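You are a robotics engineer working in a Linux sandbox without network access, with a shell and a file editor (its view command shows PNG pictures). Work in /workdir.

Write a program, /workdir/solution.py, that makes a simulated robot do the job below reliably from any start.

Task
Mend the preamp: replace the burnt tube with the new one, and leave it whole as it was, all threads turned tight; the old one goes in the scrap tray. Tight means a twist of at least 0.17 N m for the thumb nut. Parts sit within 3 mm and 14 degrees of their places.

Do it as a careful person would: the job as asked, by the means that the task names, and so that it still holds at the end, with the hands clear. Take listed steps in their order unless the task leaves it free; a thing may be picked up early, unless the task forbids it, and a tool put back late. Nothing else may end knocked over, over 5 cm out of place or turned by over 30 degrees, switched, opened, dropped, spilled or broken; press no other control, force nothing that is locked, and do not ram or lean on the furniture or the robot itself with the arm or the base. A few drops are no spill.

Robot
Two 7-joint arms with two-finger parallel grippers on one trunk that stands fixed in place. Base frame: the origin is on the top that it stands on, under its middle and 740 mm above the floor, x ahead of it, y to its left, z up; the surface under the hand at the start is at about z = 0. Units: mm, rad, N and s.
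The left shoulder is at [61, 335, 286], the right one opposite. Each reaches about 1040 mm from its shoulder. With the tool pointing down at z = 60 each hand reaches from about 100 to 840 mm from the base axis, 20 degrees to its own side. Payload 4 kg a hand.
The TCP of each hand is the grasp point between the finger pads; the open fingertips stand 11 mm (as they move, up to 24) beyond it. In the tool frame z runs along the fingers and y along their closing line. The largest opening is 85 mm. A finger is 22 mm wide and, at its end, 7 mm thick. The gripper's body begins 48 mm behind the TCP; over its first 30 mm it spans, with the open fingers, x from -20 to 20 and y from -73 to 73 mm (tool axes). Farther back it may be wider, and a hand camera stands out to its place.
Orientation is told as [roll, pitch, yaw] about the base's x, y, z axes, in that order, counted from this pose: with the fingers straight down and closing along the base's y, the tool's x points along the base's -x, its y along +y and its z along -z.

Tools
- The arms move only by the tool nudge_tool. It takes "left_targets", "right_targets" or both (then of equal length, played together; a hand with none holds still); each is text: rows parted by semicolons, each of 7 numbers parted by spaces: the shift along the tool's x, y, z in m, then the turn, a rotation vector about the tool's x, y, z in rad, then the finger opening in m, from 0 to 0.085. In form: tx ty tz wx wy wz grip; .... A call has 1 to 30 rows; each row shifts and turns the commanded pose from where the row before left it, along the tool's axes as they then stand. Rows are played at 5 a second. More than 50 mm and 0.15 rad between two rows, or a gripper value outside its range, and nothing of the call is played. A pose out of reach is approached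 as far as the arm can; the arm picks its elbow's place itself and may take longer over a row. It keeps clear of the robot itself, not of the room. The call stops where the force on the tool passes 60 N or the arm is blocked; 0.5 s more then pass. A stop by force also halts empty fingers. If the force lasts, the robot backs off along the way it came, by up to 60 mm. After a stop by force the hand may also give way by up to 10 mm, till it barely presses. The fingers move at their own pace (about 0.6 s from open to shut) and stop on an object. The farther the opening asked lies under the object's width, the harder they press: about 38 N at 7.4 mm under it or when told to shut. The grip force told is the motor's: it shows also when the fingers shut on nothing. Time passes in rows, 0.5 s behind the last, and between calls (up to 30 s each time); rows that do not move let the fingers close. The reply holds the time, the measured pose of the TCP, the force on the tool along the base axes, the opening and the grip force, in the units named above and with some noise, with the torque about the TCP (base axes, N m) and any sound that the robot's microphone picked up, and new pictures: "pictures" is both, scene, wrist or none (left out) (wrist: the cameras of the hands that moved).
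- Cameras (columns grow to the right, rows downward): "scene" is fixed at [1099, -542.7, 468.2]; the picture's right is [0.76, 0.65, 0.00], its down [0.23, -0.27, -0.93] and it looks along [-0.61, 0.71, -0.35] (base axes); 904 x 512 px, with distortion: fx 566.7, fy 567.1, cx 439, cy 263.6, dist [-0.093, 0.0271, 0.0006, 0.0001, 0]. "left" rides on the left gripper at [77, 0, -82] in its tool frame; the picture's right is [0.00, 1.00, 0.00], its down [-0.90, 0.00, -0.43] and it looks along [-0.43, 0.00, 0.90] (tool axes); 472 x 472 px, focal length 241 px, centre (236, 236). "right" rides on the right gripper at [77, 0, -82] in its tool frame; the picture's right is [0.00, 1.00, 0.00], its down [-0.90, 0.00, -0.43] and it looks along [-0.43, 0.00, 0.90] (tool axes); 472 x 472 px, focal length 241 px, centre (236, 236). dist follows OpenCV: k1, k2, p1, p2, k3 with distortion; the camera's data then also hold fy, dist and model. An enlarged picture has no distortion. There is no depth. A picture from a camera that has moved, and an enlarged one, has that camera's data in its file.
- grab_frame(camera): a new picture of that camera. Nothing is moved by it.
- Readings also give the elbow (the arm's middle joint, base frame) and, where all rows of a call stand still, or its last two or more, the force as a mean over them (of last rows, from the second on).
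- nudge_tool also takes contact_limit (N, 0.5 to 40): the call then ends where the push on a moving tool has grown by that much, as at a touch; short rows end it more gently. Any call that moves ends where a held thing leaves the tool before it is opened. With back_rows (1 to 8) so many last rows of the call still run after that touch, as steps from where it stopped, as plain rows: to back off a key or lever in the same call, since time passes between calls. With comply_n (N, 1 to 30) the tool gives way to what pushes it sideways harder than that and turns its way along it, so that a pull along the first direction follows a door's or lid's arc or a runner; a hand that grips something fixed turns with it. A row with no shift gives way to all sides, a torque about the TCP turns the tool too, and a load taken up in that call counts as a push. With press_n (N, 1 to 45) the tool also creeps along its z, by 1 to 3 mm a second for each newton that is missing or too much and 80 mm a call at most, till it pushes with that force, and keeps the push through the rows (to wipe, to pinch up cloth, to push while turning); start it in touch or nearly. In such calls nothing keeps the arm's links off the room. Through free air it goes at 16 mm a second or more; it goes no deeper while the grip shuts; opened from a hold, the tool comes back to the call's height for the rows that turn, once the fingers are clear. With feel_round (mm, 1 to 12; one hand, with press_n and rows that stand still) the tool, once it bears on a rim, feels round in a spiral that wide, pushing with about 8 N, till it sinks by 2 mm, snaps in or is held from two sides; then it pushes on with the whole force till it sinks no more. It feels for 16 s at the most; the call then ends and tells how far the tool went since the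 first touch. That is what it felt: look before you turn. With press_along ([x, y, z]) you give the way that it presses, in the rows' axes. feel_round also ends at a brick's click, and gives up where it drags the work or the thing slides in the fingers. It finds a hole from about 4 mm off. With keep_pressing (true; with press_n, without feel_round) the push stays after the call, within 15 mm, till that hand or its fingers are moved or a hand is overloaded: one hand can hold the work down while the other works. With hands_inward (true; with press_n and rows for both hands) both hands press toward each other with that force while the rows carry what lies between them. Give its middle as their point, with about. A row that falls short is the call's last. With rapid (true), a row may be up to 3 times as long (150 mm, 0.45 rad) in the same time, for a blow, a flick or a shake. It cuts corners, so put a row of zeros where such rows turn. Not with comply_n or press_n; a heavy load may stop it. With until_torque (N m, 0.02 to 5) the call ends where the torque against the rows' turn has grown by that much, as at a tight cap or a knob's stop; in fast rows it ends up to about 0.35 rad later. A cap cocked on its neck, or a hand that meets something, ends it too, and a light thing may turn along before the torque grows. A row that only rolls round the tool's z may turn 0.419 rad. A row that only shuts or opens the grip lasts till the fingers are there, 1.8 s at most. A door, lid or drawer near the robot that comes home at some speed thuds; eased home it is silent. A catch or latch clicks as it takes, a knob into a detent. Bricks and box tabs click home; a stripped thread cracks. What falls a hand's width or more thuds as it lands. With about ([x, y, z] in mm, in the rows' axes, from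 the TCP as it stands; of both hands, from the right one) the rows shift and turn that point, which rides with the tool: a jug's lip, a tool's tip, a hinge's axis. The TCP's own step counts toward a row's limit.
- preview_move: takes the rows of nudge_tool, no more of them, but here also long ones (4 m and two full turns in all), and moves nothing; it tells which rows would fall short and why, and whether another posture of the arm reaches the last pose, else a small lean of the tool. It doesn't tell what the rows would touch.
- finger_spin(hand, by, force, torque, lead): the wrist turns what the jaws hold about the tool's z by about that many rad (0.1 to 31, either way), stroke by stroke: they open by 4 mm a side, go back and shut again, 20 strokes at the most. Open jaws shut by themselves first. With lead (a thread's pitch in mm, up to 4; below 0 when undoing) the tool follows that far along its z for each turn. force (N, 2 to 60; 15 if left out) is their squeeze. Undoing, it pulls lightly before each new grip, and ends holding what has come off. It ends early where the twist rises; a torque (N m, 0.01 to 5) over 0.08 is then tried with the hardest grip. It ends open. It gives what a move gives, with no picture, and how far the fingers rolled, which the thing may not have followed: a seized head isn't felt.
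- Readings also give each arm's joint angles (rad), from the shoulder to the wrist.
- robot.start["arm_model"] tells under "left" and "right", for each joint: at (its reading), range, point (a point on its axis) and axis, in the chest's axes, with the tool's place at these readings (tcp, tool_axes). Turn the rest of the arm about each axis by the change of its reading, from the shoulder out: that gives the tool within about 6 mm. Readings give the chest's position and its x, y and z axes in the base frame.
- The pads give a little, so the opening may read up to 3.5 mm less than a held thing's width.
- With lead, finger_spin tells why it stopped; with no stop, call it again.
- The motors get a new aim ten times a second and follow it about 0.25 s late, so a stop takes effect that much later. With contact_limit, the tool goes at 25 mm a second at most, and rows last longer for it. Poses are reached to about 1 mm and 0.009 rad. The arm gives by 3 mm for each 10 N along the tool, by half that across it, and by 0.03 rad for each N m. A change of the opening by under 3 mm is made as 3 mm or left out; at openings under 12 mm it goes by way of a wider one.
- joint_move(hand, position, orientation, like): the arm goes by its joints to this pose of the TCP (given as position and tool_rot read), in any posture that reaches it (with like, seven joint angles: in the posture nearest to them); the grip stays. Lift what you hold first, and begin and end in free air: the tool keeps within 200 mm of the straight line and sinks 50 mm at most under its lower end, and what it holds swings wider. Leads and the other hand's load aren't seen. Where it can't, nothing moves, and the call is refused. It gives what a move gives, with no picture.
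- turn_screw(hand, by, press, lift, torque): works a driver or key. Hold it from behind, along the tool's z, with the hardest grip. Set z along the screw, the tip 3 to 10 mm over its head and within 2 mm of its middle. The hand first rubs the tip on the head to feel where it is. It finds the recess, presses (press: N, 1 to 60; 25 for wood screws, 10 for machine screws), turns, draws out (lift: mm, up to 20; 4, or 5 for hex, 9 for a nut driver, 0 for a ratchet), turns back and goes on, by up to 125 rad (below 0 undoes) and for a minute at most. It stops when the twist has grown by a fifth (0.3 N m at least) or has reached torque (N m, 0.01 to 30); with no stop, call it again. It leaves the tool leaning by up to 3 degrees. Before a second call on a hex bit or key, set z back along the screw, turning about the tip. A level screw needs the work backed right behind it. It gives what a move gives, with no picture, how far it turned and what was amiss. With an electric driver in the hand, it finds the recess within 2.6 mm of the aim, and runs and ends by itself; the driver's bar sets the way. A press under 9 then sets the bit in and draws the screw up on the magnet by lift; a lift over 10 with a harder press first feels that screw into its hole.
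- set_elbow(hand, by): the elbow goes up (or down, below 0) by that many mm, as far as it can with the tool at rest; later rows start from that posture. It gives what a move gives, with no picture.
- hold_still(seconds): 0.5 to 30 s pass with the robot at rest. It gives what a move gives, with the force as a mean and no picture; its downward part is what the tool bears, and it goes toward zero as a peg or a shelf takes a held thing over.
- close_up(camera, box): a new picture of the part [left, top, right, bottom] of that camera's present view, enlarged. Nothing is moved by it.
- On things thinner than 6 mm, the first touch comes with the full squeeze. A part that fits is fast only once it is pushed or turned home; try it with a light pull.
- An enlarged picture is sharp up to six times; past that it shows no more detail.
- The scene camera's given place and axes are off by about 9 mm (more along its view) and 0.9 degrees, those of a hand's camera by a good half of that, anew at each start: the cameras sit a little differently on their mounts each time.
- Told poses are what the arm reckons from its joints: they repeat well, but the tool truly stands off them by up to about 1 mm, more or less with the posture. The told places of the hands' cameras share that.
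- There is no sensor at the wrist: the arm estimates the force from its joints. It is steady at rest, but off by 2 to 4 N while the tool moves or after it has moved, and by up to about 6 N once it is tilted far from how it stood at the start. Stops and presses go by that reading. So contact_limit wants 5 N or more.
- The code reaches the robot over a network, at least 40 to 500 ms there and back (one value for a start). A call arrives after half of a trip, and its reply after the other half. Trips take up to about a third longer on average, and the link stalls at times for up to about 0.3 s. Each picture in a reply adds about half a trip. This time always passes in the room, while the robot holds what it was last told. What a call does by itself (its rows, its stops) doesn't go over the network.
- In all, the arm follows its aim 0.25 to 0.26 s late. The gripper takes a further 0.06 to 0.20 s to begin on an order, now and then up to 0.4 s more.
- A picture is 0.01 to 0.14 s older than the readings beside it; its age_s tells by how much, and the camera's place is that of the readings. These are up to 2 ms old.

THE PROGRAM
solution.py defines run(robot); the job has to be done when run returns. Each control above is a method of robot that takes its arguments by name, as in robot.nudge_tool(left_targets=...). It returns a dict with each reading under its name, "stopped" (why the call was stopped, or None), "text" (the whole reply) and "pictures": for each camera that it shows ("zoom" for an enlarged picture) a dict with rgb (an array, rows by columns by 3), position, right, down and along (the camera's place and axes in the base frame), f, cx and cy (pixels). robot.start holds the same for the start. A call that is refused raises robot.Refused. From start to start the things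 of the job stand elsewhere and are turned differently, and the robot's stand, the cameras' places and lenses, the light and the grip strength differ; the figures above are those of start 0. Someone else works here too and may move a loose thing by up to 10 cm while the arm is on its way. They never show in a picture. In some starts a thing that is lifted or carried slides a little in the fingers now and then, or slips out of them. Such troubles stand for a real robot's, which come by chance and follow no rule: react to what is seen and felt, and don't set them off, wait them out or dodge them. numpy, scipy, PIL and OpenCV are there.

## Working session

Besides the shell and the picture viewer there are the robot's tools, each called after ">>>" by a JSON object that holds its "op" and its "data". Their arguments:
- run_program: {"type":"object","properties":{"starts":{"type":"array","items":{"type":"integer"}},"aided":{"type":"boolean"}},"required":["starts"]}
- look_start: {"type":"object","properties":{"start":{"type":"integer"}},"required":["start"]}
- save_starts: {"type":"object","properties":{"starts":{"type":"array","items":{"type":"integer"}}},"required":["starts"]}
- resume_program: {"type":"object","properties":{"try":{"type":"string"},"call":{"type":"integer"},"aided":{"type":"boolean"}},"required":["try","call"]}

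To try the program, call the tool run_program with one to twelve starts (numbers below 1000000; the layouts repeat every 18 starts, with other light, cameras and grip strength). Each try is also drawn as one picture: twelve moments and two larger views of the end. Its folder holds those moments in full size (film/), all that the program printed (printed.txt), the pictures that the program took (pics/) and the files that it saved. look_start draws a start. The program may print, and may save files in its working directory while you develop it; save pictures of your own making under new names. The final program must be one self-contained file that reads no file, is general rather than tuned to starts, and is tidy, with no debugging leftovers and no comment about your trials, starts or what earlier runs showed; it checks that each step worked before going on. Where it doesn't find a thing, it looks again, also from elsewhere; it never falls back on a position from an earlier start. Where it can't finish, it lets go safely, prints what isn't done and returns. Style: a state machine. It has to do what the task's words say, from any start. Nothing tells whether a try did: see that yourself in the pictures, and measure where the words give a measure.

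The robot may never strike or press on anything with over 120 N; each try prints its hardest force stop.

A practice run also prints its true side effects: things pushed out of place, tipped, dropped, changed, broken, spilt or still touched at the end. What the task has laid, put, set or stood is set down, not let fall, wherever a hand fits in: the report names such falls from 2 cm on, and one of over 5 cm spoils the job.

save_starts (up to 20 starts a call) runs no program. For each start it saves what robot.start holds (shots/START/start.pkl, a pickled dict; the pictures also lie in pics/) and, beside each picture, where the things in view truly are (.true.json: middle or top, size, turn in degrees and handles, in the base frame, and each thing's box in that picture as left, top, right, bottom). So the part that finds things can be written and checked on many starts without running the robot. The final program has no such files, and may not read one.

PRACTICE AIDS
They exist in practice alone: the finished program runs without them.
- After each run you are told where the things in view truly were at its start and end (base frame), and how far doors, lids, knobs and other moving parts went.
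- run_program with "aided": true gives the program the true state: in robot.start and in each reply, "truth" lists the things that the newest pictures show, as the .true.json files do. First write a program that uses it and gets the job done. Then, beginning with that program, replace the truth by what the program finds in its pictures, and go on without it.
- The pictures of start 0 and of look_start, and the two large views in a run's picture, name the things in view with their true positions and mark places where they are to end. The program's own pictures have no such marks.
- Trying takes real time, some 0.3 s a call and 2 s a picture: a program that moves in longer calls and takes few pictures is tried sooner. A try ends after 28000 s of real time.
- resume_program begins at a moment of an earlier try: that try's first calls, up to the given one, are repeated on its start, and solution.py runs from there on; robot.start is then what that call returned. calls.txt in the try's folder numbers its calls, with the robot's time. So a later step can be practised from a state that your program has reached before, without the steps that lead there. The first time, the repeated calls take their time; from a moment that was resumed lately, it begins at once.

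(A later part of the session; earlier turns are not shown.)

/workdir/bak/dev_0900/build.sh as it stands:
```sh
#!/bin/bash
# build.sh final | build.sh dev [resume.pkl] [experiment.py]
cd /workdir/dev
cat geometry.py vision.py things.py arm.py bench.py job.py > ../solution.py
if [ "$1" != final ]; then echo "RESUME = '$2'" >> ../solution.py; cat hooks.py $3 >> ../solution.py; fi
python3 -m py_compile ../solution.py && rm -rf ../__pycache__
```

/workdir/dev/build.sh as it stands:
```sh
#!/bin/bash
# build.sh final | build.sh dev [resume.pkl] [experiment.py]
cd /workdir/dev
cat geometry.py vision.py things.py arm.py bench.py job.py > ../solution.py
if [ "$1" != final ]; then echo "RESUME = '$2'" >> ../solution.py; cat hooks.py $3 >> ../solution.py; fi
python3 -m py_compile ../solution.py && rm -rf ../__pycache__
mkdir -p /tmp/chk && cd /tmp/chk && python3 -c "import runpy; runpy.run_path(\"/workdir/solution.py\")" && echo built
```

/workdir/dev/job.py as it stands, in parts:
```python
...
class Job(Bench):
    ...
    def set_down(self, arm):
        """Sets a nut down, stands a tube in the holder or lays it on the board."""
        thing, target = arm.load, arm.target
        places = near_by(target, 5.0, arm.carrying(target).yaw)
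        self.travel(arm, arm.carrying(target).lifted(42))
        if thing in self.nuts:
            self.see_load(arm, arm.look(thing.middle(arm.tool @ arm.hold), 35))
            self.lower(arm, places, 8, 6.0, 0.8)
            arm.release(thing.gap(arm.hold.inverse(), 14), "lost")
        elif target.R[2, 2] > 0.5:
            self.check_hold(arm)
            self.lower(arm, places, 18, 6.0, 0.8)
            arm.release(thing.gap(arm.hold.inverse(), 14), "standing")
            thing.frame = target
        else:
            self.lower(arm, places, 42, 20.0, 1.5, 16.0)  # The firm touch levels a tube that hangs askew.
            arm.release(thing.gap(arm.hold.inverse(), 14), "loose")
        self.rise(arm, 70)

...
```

```bash
cd /workdir/runs; for r in 082 083 084 085; do echo == $r; cut -c1-150 ${r}_*/log.txt | head -40; done
```

```text
== 082
c32 t71 set_down right
   fit001 v001 see_load:new_tube 0.96 [ 5.2 -0.2  1.8] [ 0.1 22.  -0.2] SLID
   !! c34 the new tube has slid in the fingers
c34 t75 put_away right
   c37 right [ 481.4 -184.9   61.3] [ 1.2 -1.4  1.6] 26.4  stopped in row 20 (right hand): touch
   c40 right [ 483.4 -185.2   56.4] [ 3.2 -2.6  0.6] 26.4  stopped in row 22 (right hand): touch
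c42 t100 fetch_tube new tube
   fit002 v003 recognise:new_tube 0.82 [-2.4  1.5  4.4] [-1.  -3.9  0. ] 
   fit003 v004 pick_up:new_tube 0.84 [ 0.5  -0.42  0.09  0.33 -0.45]
   fit004 v004 pick_up:new_tube 0.84 [ 0.28  0.1   0.33 -0.13  0.36]
c55 t120 set_down right
   fit005 v005 see_load:new_tube 0.79 [ 0.1 -0.1 -0.5] [ 0.1 -0.4 -0.2] 
   c60 right [ 562.5 -209.2   70.2] [ 2.7 -0.7  4.6] 26.8  stopped in row 17 (right hand): touch
c62 t136 unscrew_nut right thumb nut
reached unscrew_nut
end c64 t142 [('cage', 'fitted'), ('new tube', 'standing'), ('good tube', 'plugged'), ('burnt tube', 'plugged'), ('right thumb nut', 'tight'), ('left 
== 083
c21 t50 fetch_tube new tube
   fit001 v002 recognise:new_tube 0.79 [-2.6  0.4 -1.3] [-3.9 -4.1  0. ] 
   fit002 v003 pick_up:new_tube 0.85 [ 0.83 -0.22  0.05  0.05  0.  ]
   fit003 v003 pick_up:new_tube 0.83 [ 0.28  0.06  0.46 -0.09  0.28]
   FAULT turned [-0.2 31.5  0. ] [ 4.  -0.5  0.4]
c36 t74 set_down right
   !! c36 there is no free way for the right hand
c36 t74 put_away right
   !! c36 there is no free way for the right hand
c36 t74 put_away right
   !! c36 there is no free way for the right hand
c36 t74 put_away right
   !! c36 there is no free way for the right hand
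c36 t74 put_away right
   !! c36 there is no free way for the right hand
c36 t74 put_away right
   !! c36 there is no free way for the right hand
c36 t74 put_away right
   !! c36 there is no free way for the right hand
   c37 right [ 508.8 -345.4   33.5] [ 1.1  1.6 -0.1] 30.4  stopped in row 3 (right hand): touch
   !! c39 there is no free way for the right hand
end c43 t96 [('cage', 'fitted'), ('new tube', 'loose'), ('good tube', 'plugged'), ('burnt tube', 'plugged'), ('right thumb nut', 'tight'), ('left thum
== 084
c20 t49 fetch_tube new tube
   fit001 v002 recognise:new_tube 0.85 [-1.  -2.6  0.5] [-4.6 -1.1  0. ] 
   fit002 v003 pick_up:new_tube 0.75 [ 0.32  0.06 -1.09  0.22 -1.69]
   fit003 v003 pick_up:new_tube 0.82 [ 0.23  0.03  1.   -0.05  0.73]
   FAULT turned [ -0.1 -28.6   0.2] [ 0.3 -0.  -1.2]
c36 t78 set_down right
   fit004 v004 see_load:new_tube 0.58 [ 8.9  0.  19.8] [-0.2 26.9 -0.4] SLID
   !! c38 the new tube has slid in the fingers
c38 t81 put_away right
   c41 right [ 427.3 -184.6   44.6] [-1.5 -1.3  4. ] 27.6  stopped in row 30 (right hand): touch
c43 t102 fetch_tube new tube
   fit005 v006 recognise:new_tube 0.76 [-1.8 -2.7  5.6] [-1.1 -3.1  0. ] 
   fit006 v007 pick_up:new_tube 0.77 [ 1.15  0.35 -0.07  0.4  -1.02]
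   fit007 v007 pick_up:new_tube 0.76 [ 0.01 -0.25  0.32 -0.25  0.3 ]
c54 t123 set_down right
   fit008 v008 see_load:new_tube 0.79 [-0.4 -0.2 -0.1] [ 0.1  1.2 -0. ] 
   c58 right [ 512.3 -200.5   66.8] [ 2.3 -2.8  0.6] 27.2  stopped in row 17 (right hand): touch
c60 t138 unscrew_nut right thumb nut
reached unscrew_nut
end c62 t143 [('cage', 'fitted'), ('new tube', 'standing'), ('good tube', 'plugged'), ('burnt tube', 'plugged'), ('right thumb nut', 'tight'), ('left 
== 085
c133 t442 pull_old_tube
   fit001 v001 see_preamp:preamp 1.00 [-3.34  0.66  0.02]
   fit002 v002 pull_old_tube:burnt_tube 0.57 [ 1.42 -0.13 -0.03]
   FAULT turned [ 0.2 28.9  0.4] [2.5 0.6 5.3]
   c142 right [546.2  -7.8 147.3] [-0.2  0.8 -1.4] 27.6 HEARD pop 
c142 t463 scrap_old_tube right
   fit003 v003 scrap_old_tube:scrap_tray 0.59 [-2.   -0.08  0.58]
   fit004 v005 recognise:scrap_tray 1.00 [ 1.2 -0.8  0. ] [0.  0.  0.3] 
   fit005 v006 see_load:burnt_tube 0.64 [-3.2  0.4 -1. ] [-0.3  1.2 -0. ] 
   c155 right [537.4 174.8  63.2] [-2.  -0.6  0.9] 26.8  stopped in row 17 (right hand): touch
   c158 right [547.2 173.9  63.4] [-0.7 -0.3  1.7] 26.8  stopped in row 16 (right hand): touch
   c161 right [527.2 174.   63.4] [-2.9  0.9  1.5] 26.8  stopped in row 16 (right hand): touch
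   c164 right [541.8 182.7  63.3] [-1.8 -0.7  0.8] 26.8  stopped in row 15 (right hand): touch
   c167 right [532.4 165.5  63.1] [-1.  -0.2  1.1] 26.8  stopped in row 16 (right hand): touch
   !! c169 the burnt tube does not go down into its place
c169 t530 put_away right
   c173 right [ 460.1 -259.4   57.1] [1.6 0.7 0.5] 26.8  stopped in row 20 (right hand): touch
   c176 right [ 460.6 -263.7   54.7] [1.3 1.8 0.2] 26.5  stopped in row 20 (right hand): touch
   c179 right [ 460.4 -253.3   51.8] [ 0.3  0.9 -0.4] 26.5  stopped in row 22 (right hand): touch
c181 t566 fetch_tube burnt tube
   fit006 v008 recognise:burnt_tube 0.97 [-0.5 -1.1 -1.9] [ 1.4 -0.6  0. ] 
   fit007 v009 pick_up:burnt_tube 0.88 [ 0.78 -0.99  0.91 -0.75 -0.15]
   fit008 v009 pick_up:burnt_tube 0.78 [ 0.26  0.17 -1.06  0.12 -1.22]
c191 t587 scrap_old_tube right
   fit009 v010 scrap_old_tube:scrap_tray 0.63 [-5.94  1.18 -0.  ]
   fit010 v012 recognise:scrap_tray 1.00 [ 0.9 -0.   0. ] [0.  0.  0.4] 
   fit011 v013 see_load:burnt_tube 0.80 [ 1.7  0.1 -1.2] [-0.1  0.1 -0.2] 
   fit012 v015 recognise:burnt_tube 0.95 [-0.6  1.5 -6.9] [ 0.7 -0.4  0. ] 
c215 t650 take_new_tube
reached take_new_tube
end c217 t656 [('cage', 'parked'), ('new tube', 'standing'), ('good tube', 'plugged'), ('burnt tube', 'scrapped'), ('right thumb nut', 'parked'), ('le
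```

```bash
cd /workdir/dev && sed -i 's/42, 20.0, 1.5, 16.0)/42, 20.0, 1.5, 20.0)/' job.py && ./build.sh dev && cat summ.py
```

```text
built
import sys,glob,re
for d in sorted(glob.glob('/workdir/runs/%s_*'%sys.argv[1]), key=lambda d:int(d.split('start')[-1])):
    L=open(d+'/log.txt').read().split('\n'); print('==',d.split('/')[-1]); state=''
    for l in L:
        if re.match(r'c\d',l): state=l
        m=re.match(r'\s+fit\d+ v\S+ (\S+) ([\d.]+)',l)
        low=m and float(m.group(2))<(float(sys.argv[2]) if len(sys.argv)>2 else 0.0)
        odd=re.match(r'\s+c\d',l) and not re.search(r'HEARD (snap|pop)\b.*|touch$|torque asked for',l)
        if '!!' in l or 'SLID' in l or low or odd or 'Error' in l or 'line ' in l: print('  [%s]'%state[:32],l.strip()[:170])
    e=L[-2]; print('  ',e[:16], 'ALL' if e.count('tight')==2 and 'scrapped' in e and 'fitted' in e and e.count('plugged')==2 else e[16:])
```

>>> {"op": "run_program", "data": {"starts": [167,168,169,170,171,172,173,174,175,176,177,178]}}

```text
start 167: the program ran to its end; ended at 1119 s after 324 calls; force stops 0; side effects: none; picture: runs/086_start167/film.png
truly, at the start (base frame, mm): tube cage middle [456.0, 46.0, 106.0], turned 135.0 degrees; tube middle [474.0, 28.0, 96.0], turned 135.0 degrees; tube middle [731.0, -155.0, 15.0], turned 170.0 degrees; thumb nut middle [523.0, -21.0, 73.0], turned 135.0 degrees; thumb nut middle [390.0, 112.0, 73.0], turned 135.0 degrees; burnt tube middle [438.0, 64.0, 96.0], turned 135.0 degrees; scrap tray top [308.0, 202.0, 13.0], turned 135.0 degrees; preamp leaflet middle [234.0, -162.0, 133.0], turned 135.0 degrees; tube preamp middle [436.0, 26.0, 61.0], turned 135.0 degrees; scrap tray middle [308.0, 202.0, 20.0], turned 135.0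 degrees; brown work board middle [453.0, 57.0, 13.0], turned 135.0 degrees
truly, at the end (base frame, mm): tube cage middle [457.0, 46.0, 106.0], turned 135.0 degrees; tube middle [474.0, 29.0, 96.0], turned 135.0 degrees; tube middle [439.0, 64.0, 96.0], turned 136.0 degrees; thumb nut middle [523.0, -20.0, 73.0], turned -101.0 degrees; thumb nut middle [390.0, 113.0, 73.0], turned 57.0 degrees; burnt tube middle [308.0, 201.0, 28.0], turned -43.0 degrees; scrap tray top [308.0, 201.0, 13.0], turned 135.0 degrees
The preamp is mended.

start 168: the program ran to its end; ended at 988 s after 324 calls; force stops 0; side effects: none; picture: runs/086_start168/film.png
truly, at the start (base frame, mm): tube cage middle [555.0, 60.0, 106.0], turned 90.0 degrees; tube middle [555.0, 35.0, 96.0], turned 90.0 degrees; tube middle [634.0, -122.0, 24.0], turned -93.0 degrees; thumb nut middle [555.0, -34.0, 73.0], turned 90.0 degrees; thumb nut middle [555.0, 154.0, 73.0], turned 90.0 degrees; burnt tube middle [555.0, 85.0, 96.0], turned 90.0 degrees; scrap tray top [560.0, 275.0, 13.0], turned 90.0 degrees; scrap tray middle [560.0, 275.0, 20.0], turned 90.0 degrees; tube preamp middle [527.0, 60.0, 61.0], turned 90.0 degrees; preamp leaflet middle [250.0, 70.0, 133.0], turned 90.0 degrees; brown work board middle [560.0, 70.0, 13.0], turned 90.0 degrees
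truly, at the end (base frame, mm): tube cage middle [555.0, 61.0, 106.0], turned 90.0 degrees; tube middle [555.0, 36.0, 96.0], turned 90.0 degrees; tube middle [555.0, 86.0, 96.0], turned 90.0 degrees; thumb nut middle [555.0, -33.0, 73.0], turned 62.0 degrees; thumb nut middle [555.0, 155.0, 73.0], turned -121.0 degrees; burnt tube middle [559.0, 278.0, 28.0], turned -92.0 degrees; scrap tray top [560.0, 275.0, 13.0], turned 90.0 degrees; teal band shirt middle [351.0, 631.0, 35.0], its own corners (two of the hem, then the upper outer ends) [[291.0, 607.0, 1.0], [342.0, 654.0, 1.0], [457.0, 620.0, 1.0], [376.0, 592.0, 1.0]], the middle of its top edge [367.0, 610.0, 77.0], 17% lying open; scrap tray middle [560.0, 275.0, 20.0], turned 90.0 degrees
The preamp is mended.

start 169: the program ran to its end; ended at 999 s after 305 calls; force stops 0; side effects: none; picture: runs/086_start169/film.png
truly, at the start (base frame, mm): tube cage middle [555.0, 110.0, 106.0], turned 90.0 degrees; tube middle [555.0, 85.0, 96.0], turned 90.0 degrees; tube middle [562.0, -292.0, 15.0], turned 96.0 degrees; thumb nut middle [555.0, 16.0, 73.0], turned 90.0 degrees; thumb nut middle [555.0, 204.0, 73.0], turned 90.0 degrees; burnt tube middle [555.0, 135.0, 96.0], turned 90.0 degrees; scrap tray top [560.0, 325.0, 13.0], turned 90.0 degrees; scrap tray middle [560.0, 325.0, 20.0], turned 90.0 degrees; tube preamp middle [527.0, 110.0, 61.0], turned 90.0 degrees; preamp leaflet middle [250.0, 120.0, 133.0], turned 90.0 degrees; brown work board middle [560.0, 120.0, 13.0], turned 90.0 degrees
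truly, at the end (base frame, mm): tube cage middle [556.0, 111.0, 106.0], turned 90.0 degrees; tube middle [556.0, 85.0, 96.0], turned 90.0 degrees; tube middle [556.0, 135.0, 96.0], turned 89.0 degrees; thumb nut middle [556.0, 16.0, 73.0], turned -77.0 degrees; thumb nut middle [557.0, 204.0, 73.0], turned -122.0 degrees; burnt tube middle [560.0, 324.0, 28.0], turned -77.0 degrees; scrap tray top [561.0, 325.0, 13.0], turned 90.0 degrees; scrap tray middle [561.0, 325.0, 20.0], turned 90.0 degrees; teal band shirt middle [351.0, 681.0, 35.0], its own corners (two of the hem, then the upper outer ends) [[291.0, 657.0, 1.0], [341.0, 704.0, 1.0], [457.0, 671.0, 1.0], [375.0, 642.0, 1.0]], the middle of its top edge [367.0, 660.0, 77.0], 17% lying open
The preamp is mended.

start 170: the program ran to its end; ended at 1019 s after 326 calls; force stops 0; side effects: none; picture: runs/086_start170/film.png
truly, at the start (base frame, mm): tube cage middle [505.0, 60.0, 106.0], turned 90.0 degrees; tube middle [505.0, 35.0, 96.0], turned 90.0 degrees; tube middle [442.0, -199.0, 22.0], turned -145.0 degrees; thumb nut middle [505.0, -34.0, 73.0], turned 90.0 degrees; thumb nut middle [505.0, 154.0, 73.0], turned 90.0 degrees; burnt tube middle [505.0, 85.0, 96.0], turned 90.0 degrees; scrap tray top [510.0, 275.0, 13.0], turned 90.0 degrees; scrap tray middle [510.0, 275.0, 20.0], turned 90.0 degrees; tube preamp middle [477.0, 60.0, 61.0], turned 90.0 degrees; brown work board middle [510.0, 70.0, 13.0], turned 90.0 degrees; preamp leaflet middle [200.0, 70.0, 133.0], turned 90.0 degrees
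truly, at the end (base frame, mm): tube cage middle [505.0, 60.0, 106.0], turned 90.0 degrees; tube middle [505.0, 35.0, 96.0], turned 90.0 degrees; tube middle [505.0, 85.0, 96.0], turned 89.0 degrees; thumb nut middle [505.0, -34.0, 73.0], turned -6.0 degrees; thumb nut middle [505.0, 154.0, 73.0], turned 20.0 degrees; burnt tube middle [508.0, 276.0, 28.0], turned -87.0 degrees; scrap tray top [510.0, 275.0, 13.0], turned 90.0 degrees; scrap tray middle [510.0, 275.0, 20.0], turned 90.0 degrees; teal band shirt middle [301.0, 631.0, 35.0], its own corners (two of the hem, then the upper outer ends) [[241.0, 607.0, 1.0], [292.0, 654.0, 1.0], [407.0, 620.0, 1.0], [326.0, 592.0, 1.0]], the middle of its top edge [317.0, 610.0, 77.0], 17% lying open
The preamp is mended.

start 171: the program ran to its end; ended at 1009 s after 314 calls; force stops 0; side effects: none; picture: runs/086_start171/film.png
truly, at the start (base frame, mm): tube cage middle [505.0, 10.0, 106.0], turned 90.0 degrees; tube middle [505.0, -15.0, 96.0], turned 90.0 degrees; tube middle [434.0, -194.0, 24.0], turned -93.0 degrees; thumb nut middle [505.0, -84.0, 73.0], turned 90.0 degrees; thumb nut middle [505.0, 104.0, 73.0], turned 90.0 degrees; burnt tube middle [505.0, 35.0, 96.0], turned 90.0 degrees; scrap tray top [510.0, 225.0, 13.0], turned 90.0 degrees; preamp leaflet middle [200.0, 20.0, 133.0], turned 90.0 degrees; tube preamp middle [477.0, 10.0, 61.0], turned 90.0 degrees; scrap tray middle [510.0, 225.0, 20.0], turned 90.0 degrees; brown work board middle [510.0, 20.0, 13.0], turned 90.0 degrees
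truly, at the end (base frame, mm): tube cage middle [505.0, 11.0, 106.0], turned 90.0 degrees; tube middle [505.0, -15.0, 96.0], turned 90.0 degrees; tube middle [505.0, 35.0, 96.0], turned 90.0 degrees; thumb nut middle [504.0, -84.0, 73.0], turned -76.0 degrees; thumb nut middle [505.0, 104.0, 73.0], turned -54.0 degrees; burnt tube middle [509.0, 225.0, 28.0], turned -87.0 degrees; scrap tray top [510.0, 225.0, 13.0], turned 90.0 degrees; teal band shirt middle [301.0, 581.0, 35.0], its own corners (two of the hem, then the upper outer ends) [[241.0, 557.0, 1.0], [291.0, 604.0, 1.0], [407.0, 571.0, 1.0], [325.0, 542.0, 1.0]], the middle of its top edge [317.0, 560.0, 77.0], 17% lying open; scrap tray middle [510.0, 225.0, 20.0], turned 90.0 degrees
The preamp is mended.

start 172: the program ran to its end; ended at 1057 s after 314 calls; force stops 0; side effects: none; picture: runs/086_start172/film.png
truly, at the start (base frame, mm): tube cage middle [456.0, 46.0, 106.0], turned 135.0 degrees; tube middle [474.0, 28.0, 96.0], turned 135.0 degrees; tube middle [683.0, -129.0, 19.0], turned 12.0 degrees; thumb nut middle [523.0, -21.0, 73.0], turned 135.0 degrees; thumb nut middle [390.0, 112.0, 73.0], turned 135.0 degrees; burnt tube middle [438.0, 64.0, 96.0], turned 135.0 degrees; scrap tray top [308.0, 202.0, 13.0], turned 135.0 degrees; preamp leaflet middle [234.0, -162.0, 133.0], turned 135.0 degrees; scrap tray middle [308.0, 202.0, 20.0], turned 135.0 degrees; tube preamp middle [436.0, 26.0, 61.0], turned 135.0 degrees; brown work board middle [453.0, 57.0, 13.0], turned 135.0 degrees
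truly, at the end (base frame, mm): tube cage middle [457.0, 45.0, 106.0], turned 135.0 degrees; tube middle [474.0, 29.0, 96.0], turned 135.0 degrees; tube middle [439.0, 64.0, 96.0], turned 134.0 degrees; thumb nut middle [523.0, -20.0, 73.0], turned -174.0 degrees; thumb nut middle [390.0, 113.0, 73.0], turned 57.0 degrees; burnt tube middle [308.0, 204.0, 28.0], turned -43.0 degrees; scrap tray top [308.0, 201.0, 13.0], turned 135.0 degrees
set_down: the arm has no room to stand the new tube up
The preamp is mended.

start 173: the program ran to its end; ended at 1070 s after 323 calls; force stops 0; side effects: none; picture: runs/086_start173/film.png
truly, at the start (base frame, mm): tube cage middle [456.0, 46.0, 106.0], turned 135.0 degrees; tube middle [474.0, 28.0, 96.0], turned 135.0 degrees; tube middle [643.0, -178.0, 15.0], turned -122.0 degrees; thumb nut middle [523.0, -21.0, 73.0], turned 135.0 degrees; thumb nut middle [390.0, 112.0, 73.0], turned 135.0 degrees; burnt tube middle [438.0, 64.0, 96.0], turned 135.0 degrees; scrap tray top [308.0, 202.0, 13.0], turned 135.0 degrees; preamp leaflet middle [234.0, -162.0, 133.0], turned 135.0 degrees; scrap tray middle [308.0, 202.0, 20.0], turned 135.0 degrees; tube preamp middle [436.0, 26.0, 61.0], turned 135.0 degrees; brown work board middle [453.0, 57.0, 13.0], turned 135.0 degrees
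truly, at the end (base frame, mm): tube cage middle [456.0, 45.0, 106.0], turned 135.0 degrees; tube middle [474.0, 28.0, 96.0], turned 135.0 degrees; tube middle [439.0, 64.0, 96.0], turned 136.0 degrees; thumb nut middle [523.0, -21.0, 73.0], turned -22.0 degrees; thumb nut middle [390.0, 112.0, 73.0], turned 50.0 degrees; burnt tube middle [306.0, 203.0, 28.0], turned -42.0 degrees
The preamp is mended.

start 174: the program ran to its end; ended at 1105 s after 311 calls; force stops 0; side effects: none; picture: runs/086_start174/film.png
truly, at the start (base frame, mm): tube cage middle [505.0, 60.0, 106.0], turned 90.0 degrees; tube middle [505.0, 35.0, 96.0], turned 90.0 degrees; tube middle [454.0, -102.0, 24.0], turned -58.0 degrees; thumb nut middle [505.0, -34.0, 73.0], turned 90.0 degrees; thumb nut middle [505.0, 154.0, 73.0], turned 90.0 degrees; burnt tube middle [505.0, 85.0, 96.0], turned 90.0 degrees; scrap tray top [510.0, 275.0, 13.0], turned 90.0 degrees; preamp leaflet middle [200.0, 69.0, 133.0], turned 90.0 degrees; tube preamp middle [477.0, 60.0, 61.0], turned 90.0 degrees
truly, at the end (base frame, mm): tube cage middle [505.0, 60.0, 106.0], turned 90.0 degrees; tube middle [505.0, 35.0, 96.0], turned 90.0 degrees; tube middle [505.0, 85.0, 96.0], turned 89.0 degrees; thumb nut middle [505.0, -34.0, 73.0], turned -68.0 degrees; thumb nut middle [505.0, 154.0, 73.0], turned -115.0 degrees; burnt tube middle [510.0, 283.0, 28.0], turned -78.0 degrees; scrap tray top [510.0, 275.0, 13.0], turned 90.0 degrees; scrap tray middle [510.0, 275.0, 20.0], turned 90.0 degrees; teal band shirt middle [301.0, 631.0, 35.0], its own corners (two of the hem, then the upper outer ends) [[241.0, 607.0, 1.0], [292.0, 654.0, 1.0], [407.0, 620.0, 1.0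], [326.0, 592.0, 1.0]], the middle of its top edge [317.0, 610.0, 77.0], 17% lying open
The preamp is mended.

start 175: the program ran to its end; ended at 1068 s after 330 calls; force stops 0; side effects: none; picture: runs/086_start175/film.png
truly, at the start (base frame, mm): tube cage middle [505.0, 60.0, 106.0], turned 90.0 degrees; tube middle [505.0, 35.0, 96.0], turned 90.0 degrees; tube middle [414.0, -157.0, 24.0], turned -33.0 degrees; thumb nut middle [505.0, -34.0, 73.0], turned 90.0 degrees; thumb nut middle [505.0, 154.0, 73.0], turned 90.0 degrees; burnt tube middle [505.0, 85.0, 96.0], turned 90.0 degrees; scrap tray top [510.0, 275.0, 13.0], turned 90.0 degrees; preamp leaflet middle [200.0, 69.0, 133.0], turned 90.0 degrees; tube preamp middle [477.0, 60.0, 61.0], turned 90.0 degrees; scrap tray middle [510.0, 275.0, 20.0], turned 90.0 degrees
truly, at the end (base frame, mm): tube cage middle [506.0, 61.0, 106.0], turned 90.0 degrees; tube middle [505.0, 36.0, 96.0], turned 90.0 degrees; tube middle [505.0, 86.0, 96.0], turned 90.0 degrees; thumb nut middle [505.0, -33.0, 73.0], turned -75.0 degrees; thumb nut middle [506.0, 155.0, 73.0], turned -49.0 degrees; burnt tube middle [508.0, 274.0, 28.0], turned -86.0 degrees; scrap tray top [510.0, 275.0, 13.0], turned 90.0 degrees; scrap tray middle [510.0, 275.0, 20.0], turned 90.0 degrees; teal band shirt middle [301.0, 631.0, 35.0], its own corners (two of the hem, then the upper outer ends) [[241.0, 607.0, 1.0], [292.0, 654.0, 1.0], [407.0, 620.0, 1.0], [326.0, 592.0, 1.0]], the middle of its top edge [317.0, 610.0, 77.0], 17% lying open
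set_down: the arm has no room to stand the new tube up
The preamp is mended.

start 176: the program ran to its end; ended at 989 s after 322 calls; force stops 0; side effects: none; picture: runs/086_start176/film.png
truly, at the start (base frame, mm): tube cage middle [555.0, 10.0, 106.0], turned 90.0 degrees; tube middle [555.0, -15.0, 96.0], turned 90.0 degrees; tube middle [504.0, -214.0, 24.0], turned 151.0 degrees; thumb nut middle [555.0, -84.0, 73.0], turned 90.0 degrees; thumb nut middle [555.0, 104.0, 73.0], turned 90.0 degrees; burnt tube middle [555.0, 35.0, 96.0], turned 90.0 degrees; scrap tray top [560.0, 225.0, 13.0], turned 90.0 degrees; preamp leaflet middle [250.0, 20.0, 133.0], turned 90.0 degrees; tube preamp middle [527.0, 10.0, 61.0], turned 90.0 degrees; scrap tray middle [560.0, 225.0, 20.0], turned 90.0 degrees; brown work board middle [560.0, 20.0, 13.0], turned 90.0 degrees
truly, at the end (base frame, mm): tube cage middle [555.0, 10.0, 106.0], turned 90.0 degrees; tube middle [555.0, -15.0, 96.0], turned 90.0 degrees; tube middle [555.0, 35.0, 96.0], turned 88.0 degrees; thumb nut middle [555.0, -84.0, 73.0], turned 1.0 degrees; thumb nut middle [555.0, 104.0, 73.0], turned 15.0 degrees; burnt tube middle [563.0, 226.0, 28.0], turned -92.0 degrees; scrap tray top [560.0, 225.0, 13.0], turned 90.0 degrees; teal band shirt middle [351.0, 581.0, 35.0], its own corners (two of the hem, then the upper outer ends) [[291.0, 557.0, 1.0], [342.0, 604.0, 1.0], [457.0, 570.0, 1.0], [376.0, 542.0, 1.0]], the middle of its top edge [367.0, 560.0, 77.0], 17% lying open; scrap tray middle [560.0, 225.0, 20.0], turned 90.0 degrees
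The preamp is mended.

start 177: the program ran to its end; ended at 1085 s after 298 calls; force stops 0; side effects: none; picture: runs/086_start177/film.png
truly, at the start (base frame, mm): tube cage middle [505.0, 10.0, 106.0], turned 90.0 degrees; tube middle [505.0, -15.0, 96.0], turned 90.0 degrees; tube middle [554.0, -276.0, 19.0], turned -85.0 degrees; thumb nut middle [505.0, -84.0, 73.0], turned 90.0 degrees; thumb nut middle [505.0, 104.0, 73.0], turned 90.0 degrees; burnt tube middle [505.0, 35.0, 96.0], turned 90.0 degrees; scrap tray top [510.0, 225.0, 13.0], turned 90.0 degrees; preamp leaflet middle [200.0, 20.0, 133.0], turned 90.0 degrees; tube preamp middle [477.0, 10.0, 61.0], turned 90.0 degrees; scrap tray middle [510.0, 225.0, 20.0], turned 90.0 degrees; brown work board middle [510.0, 20.0, 13.0], turned 90.0 degrees
truly, at the end (base frame, mm): tube cage middle [505.0, 10.0, 106.0], turned 90.0 degrees; tube middle [506.0, -15.0, 96.0], turned 90.0 degrees; tube middle [506.0, 35.0, 96.0], turned 91.0 degrees; thumb nut middle [505.0, -84.0, 73.0], turned -85.0 degrees; thumb nut middle [506.0, 104.0, 73.0], turned -117.0 degrees; burnt tube middle [510.0, 222.0, 28.0], turned -87.0 degrees; scrap tray top [511.0, 225.0, 13.0], turned 90.0 degrees; teal band shirt middle [301.0, 581.0, 35.0], its own corners (two of the hem, then the upper outer ends) [[241.0, 557.0, 1.0], [292.0, 604.0, 1.0], [407.0, 570.0, 1.0], [326.0, 542.0, 1.0]], the middle of its top edge [317.0, 560.0, 77.0], 17% lying open; scrap tray middle [511.0, 225.0, 20.0], turned 90.0 degrees
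The preamp is mended.

start 178: the program ran to its end; ended at 1085 s after 310 calls; force stops 0; side effects: none; picture: runs/086_start178/film.png
truly, at the start (base frame, mm): tube cage middle [555.0, 10.0, 106.0], turned 90.0 degrees; tube middle [555.0, -15.0, 96.0], turned 90.0 degrees; tube middle [473.0, -225.0, 24.0], turned 49.0 degrees; thumb nut middle [555.0, -84.0, 73.0], turned 90.0 degrees; thumb nut middle [555.0, 104.0, 73.0], turned 90.0 degrees; burnt tube middle [555.0, 35.0, 96.0], turned 90.0 degrees; scrap tray top [552.0, 202.0, 13.0], turned -87.0 degrees; preamp leaflet middle [250.0, 20.0, 133.0], turned 90.0 degrees; tube preamp middle [527.0, 10.0, 61.0], turned 90.0 degrees; brown work board middle [560.0, 20.0, 13.0], turned 90.0 degrees; scrap tray middle [552.0, 202.0, 20.0], turned -87.0 degrees
truly, at the end (base frame, mm): tube cage middle [556.0, 11.0, 106.0], turned 91.0 degrees; tube middle [556.0, -14.0, 96.0], turned 90.0 degrees; tube middle [556.0, 36.0, 96.0], turned 90.0 degrees; thumb nut middle [555.0, -83.0, 73.0], turned -136.0 degrees; thumb nut middle [556.0, 105.0, 73.0], turned -56.0 degrees; burnt tube middle [550.0, 203.0, 28.0], turned -75.0 degrees; scrap tray top [552.0, 202.0, 13.0], turned -87.0 degrees; teal band shirt middle [351.0, 581.0, 35.0], its own corners (two of the hem, then the upper outer ends) [[291.0, 557.0, 1.0], [341.0, 604.0, 1.0], [457.0, 571.0, 1.0], [375.0, 542.0, 1.0]], the middle of its top edge [367.0, 560.0, 77.0], 17% lying open; scrap tray middle [552.0, 202.0, 20.0], turned -87.0 degrees
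The preamp is mended.
```

```bash
cd /workdir/dev; python3 summ.py 086 0.55; grep -B2 -A2 "no room to stand" /workdir/runs/086_*/log.txt | cut -c1-160
```

```text
== 086_start167
   end c324 t1119 [ ALL
== 086_start168
  [c283 t801 start_nut left] fit064 v050 start_nut:stud 0.43 [-0.22 -0.28]
   end c324 t988 [( ALL
== 086_start169
  [c145 t458 scrap_old_tube left] fit034 v028 scrap_old_tube:scrap_tray 0.42 [ 1.66 -3.9   0.37]
   end c305 t999 [( ALL
== 086_start170
  [c153 t475 scrap_old_tube left] fit034 v028 scrap_old_tube:scrap_tray 0.40 [ 0.77 -4.52 -0.43]
  [c285 t842 start_nut left] fit067 v053 start_nut:stud 0.49 [-0.07  0.46]
   end c326 t1018 [ ALL
== 086_start171
  [c148 t478 scrap_old_tube left] fit035 v029 see_load:burnt_tube 0.86 [ 2.8  0.3 -3. ] [-0.1  0.4  0.2] SLID
   end c314 t1009 [ ALL
== 086_start172
  [c20 t50 fetch_tube new tube] fit006 v009 pick_up:new_tube 0.54 [ 1.66 -1.87 -2.88 -0.87 -0.86]
  [c31 t74 set_down right] !! c33 the arm has no room to stand the new tube up
   end c314 t1057 [ ALL
== 086_start173
   end c323 t1070 [ ALL
== 086_start174
   end c311 t1105 [ ALL
== 086_start175
  [c35 t81 set_down right] !! c38 the arm has no room to stand the new tube up
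   end c330 t1068 [ ALL
== 086_start176
  [c144 t447 scrap_old_tube right] fit034 v028 scrap_old_tube:scrap_tray 0.49 [-5.26  3.16  0.48]
  [c144 t447 scrap_old_tube right] fit036 v031 see_load:burnt_tube 0.78 [ 4.6 -0.2  2.6] [0.3 0.5 0.4] SLID
  [c144 t447 scrap_old_tube right] fit037 v033 recognise:burnt_tube 0.48 [ 0.5 -0.9 -8.8] [ 2.   0.7 -0. ]
  [c144 t447 scrap_old_tube right] fit038 v034 recognise:burnt_tube 0.46 [ 0.6 -1.9 -2.3] [-1.6  0.6  0. ]
   end c322 t989 [( ALL
== 086_start177
   end c298 t1085 [ ALL
== 086_start178
   end c310 t1085 [ ALL
/workdir/runs/086_start172/log.txt-c31 t74 set_down right
/workdir/runs/086_start172/log.txt-   fit008 v010 see_load:new_tube 0.81 [ 2. -0. -2.] [ 0.  -3.1  0.2] 
/workdir/runs/086_start172/log.txt:   !! c33 the arm has no room to stand the new tube up
/workdir/runs/086_start172/log.txt-c33 t80 put_away right
/workdir/runs/086_start172/log.txt-c39 t99 fetch_tube new tube
--
/workdir/runs/086_start175/log.txt-c35 t81 set_down right
/workdir/runs/086_start175/log.txt-   fit008 v010 see_load:new_tube 0.76 [-0.  -0.3  0.3] [ 0.2 -3.4 -0.2] 
/workdir/runs/086_start175/log.txt:   !! c38 the arm has no room to stand the new tube up
/workdir/runs/086_start175/log.txt-c38 t89 put_away right
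/workdir/runs/086_start175/log.txt-c44 t107 fetch_tube new tube
```

```bash
cd /workdir/dev; ls; cat build.sh; wc -l geometry.py vision.py things.py arm.py bench.py job.py; awk 'length>120 {print FILENAME": "FNR}' geometry.py vision.py things.py arm.py bench.py job.py
```

```text
arm.py
base.py
bench.py
build.sh
c1.py
c2.py
devrig.py
e1.py
e10.py
e11.py
e12.py
e13.py
e14.py
e15.py
e2.py
e20.py
e21.py
e22.py
e3.py
e30.py
e31.py
e32.py
e33.py
e34.py
e35.py
e36.py
e4.py
e5.py
e6.py
e7.py
e8.py
e9.py
ed.py
faults.py
geometry.py
held.py
hooks.py
job.py
lab.py
motion.py
motion_old.py
mounts.pkl
p0.py
sheet.py
summ.py
t1.py
t10.py
t11.py
t12.py
t13.py
t14.py
t15.py
t16.py
t17.py
t18.py
t19.py
t2.py
t20.py
t21.py
t22.py
t23.py
t24.py
t25.py
t26.py
t27.py
t28.py
t3.py
t4.py
t5.py
t6.py
t7.py
t8.py
t9.py
things.py
tr.sh
vision.py
#!/bin/bash
# build.sh final | build.sh dev [resume.pkl] [experiment.py]
cd /workdir/dev
cat geometry.py vision.py things.py arm.py bench.py job.py > ../solution.py
if [ "$1" != final ]; then echo "RESUME = '$2'" >> ../solution.py; cat hooks.py $3 >> ../solution.py; fi
python3 -m py_compile ../solution.py && rm -rf ../__pycache__
mkdir -p /tmp/chk && cd /tmp/chk && python3 -c "import runpy; runpy.run_path(\"/workdir/solution.py\")" && echo built
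  157 geometry.py
  276 vision.py
  341 things.py
  250 arm.py
  299 bench.py
  696 job.py
 2019 total
things.py: 120
things.py: 173
things.py: 198
things.py: 252
bench.py: 39
job.py: 578
```

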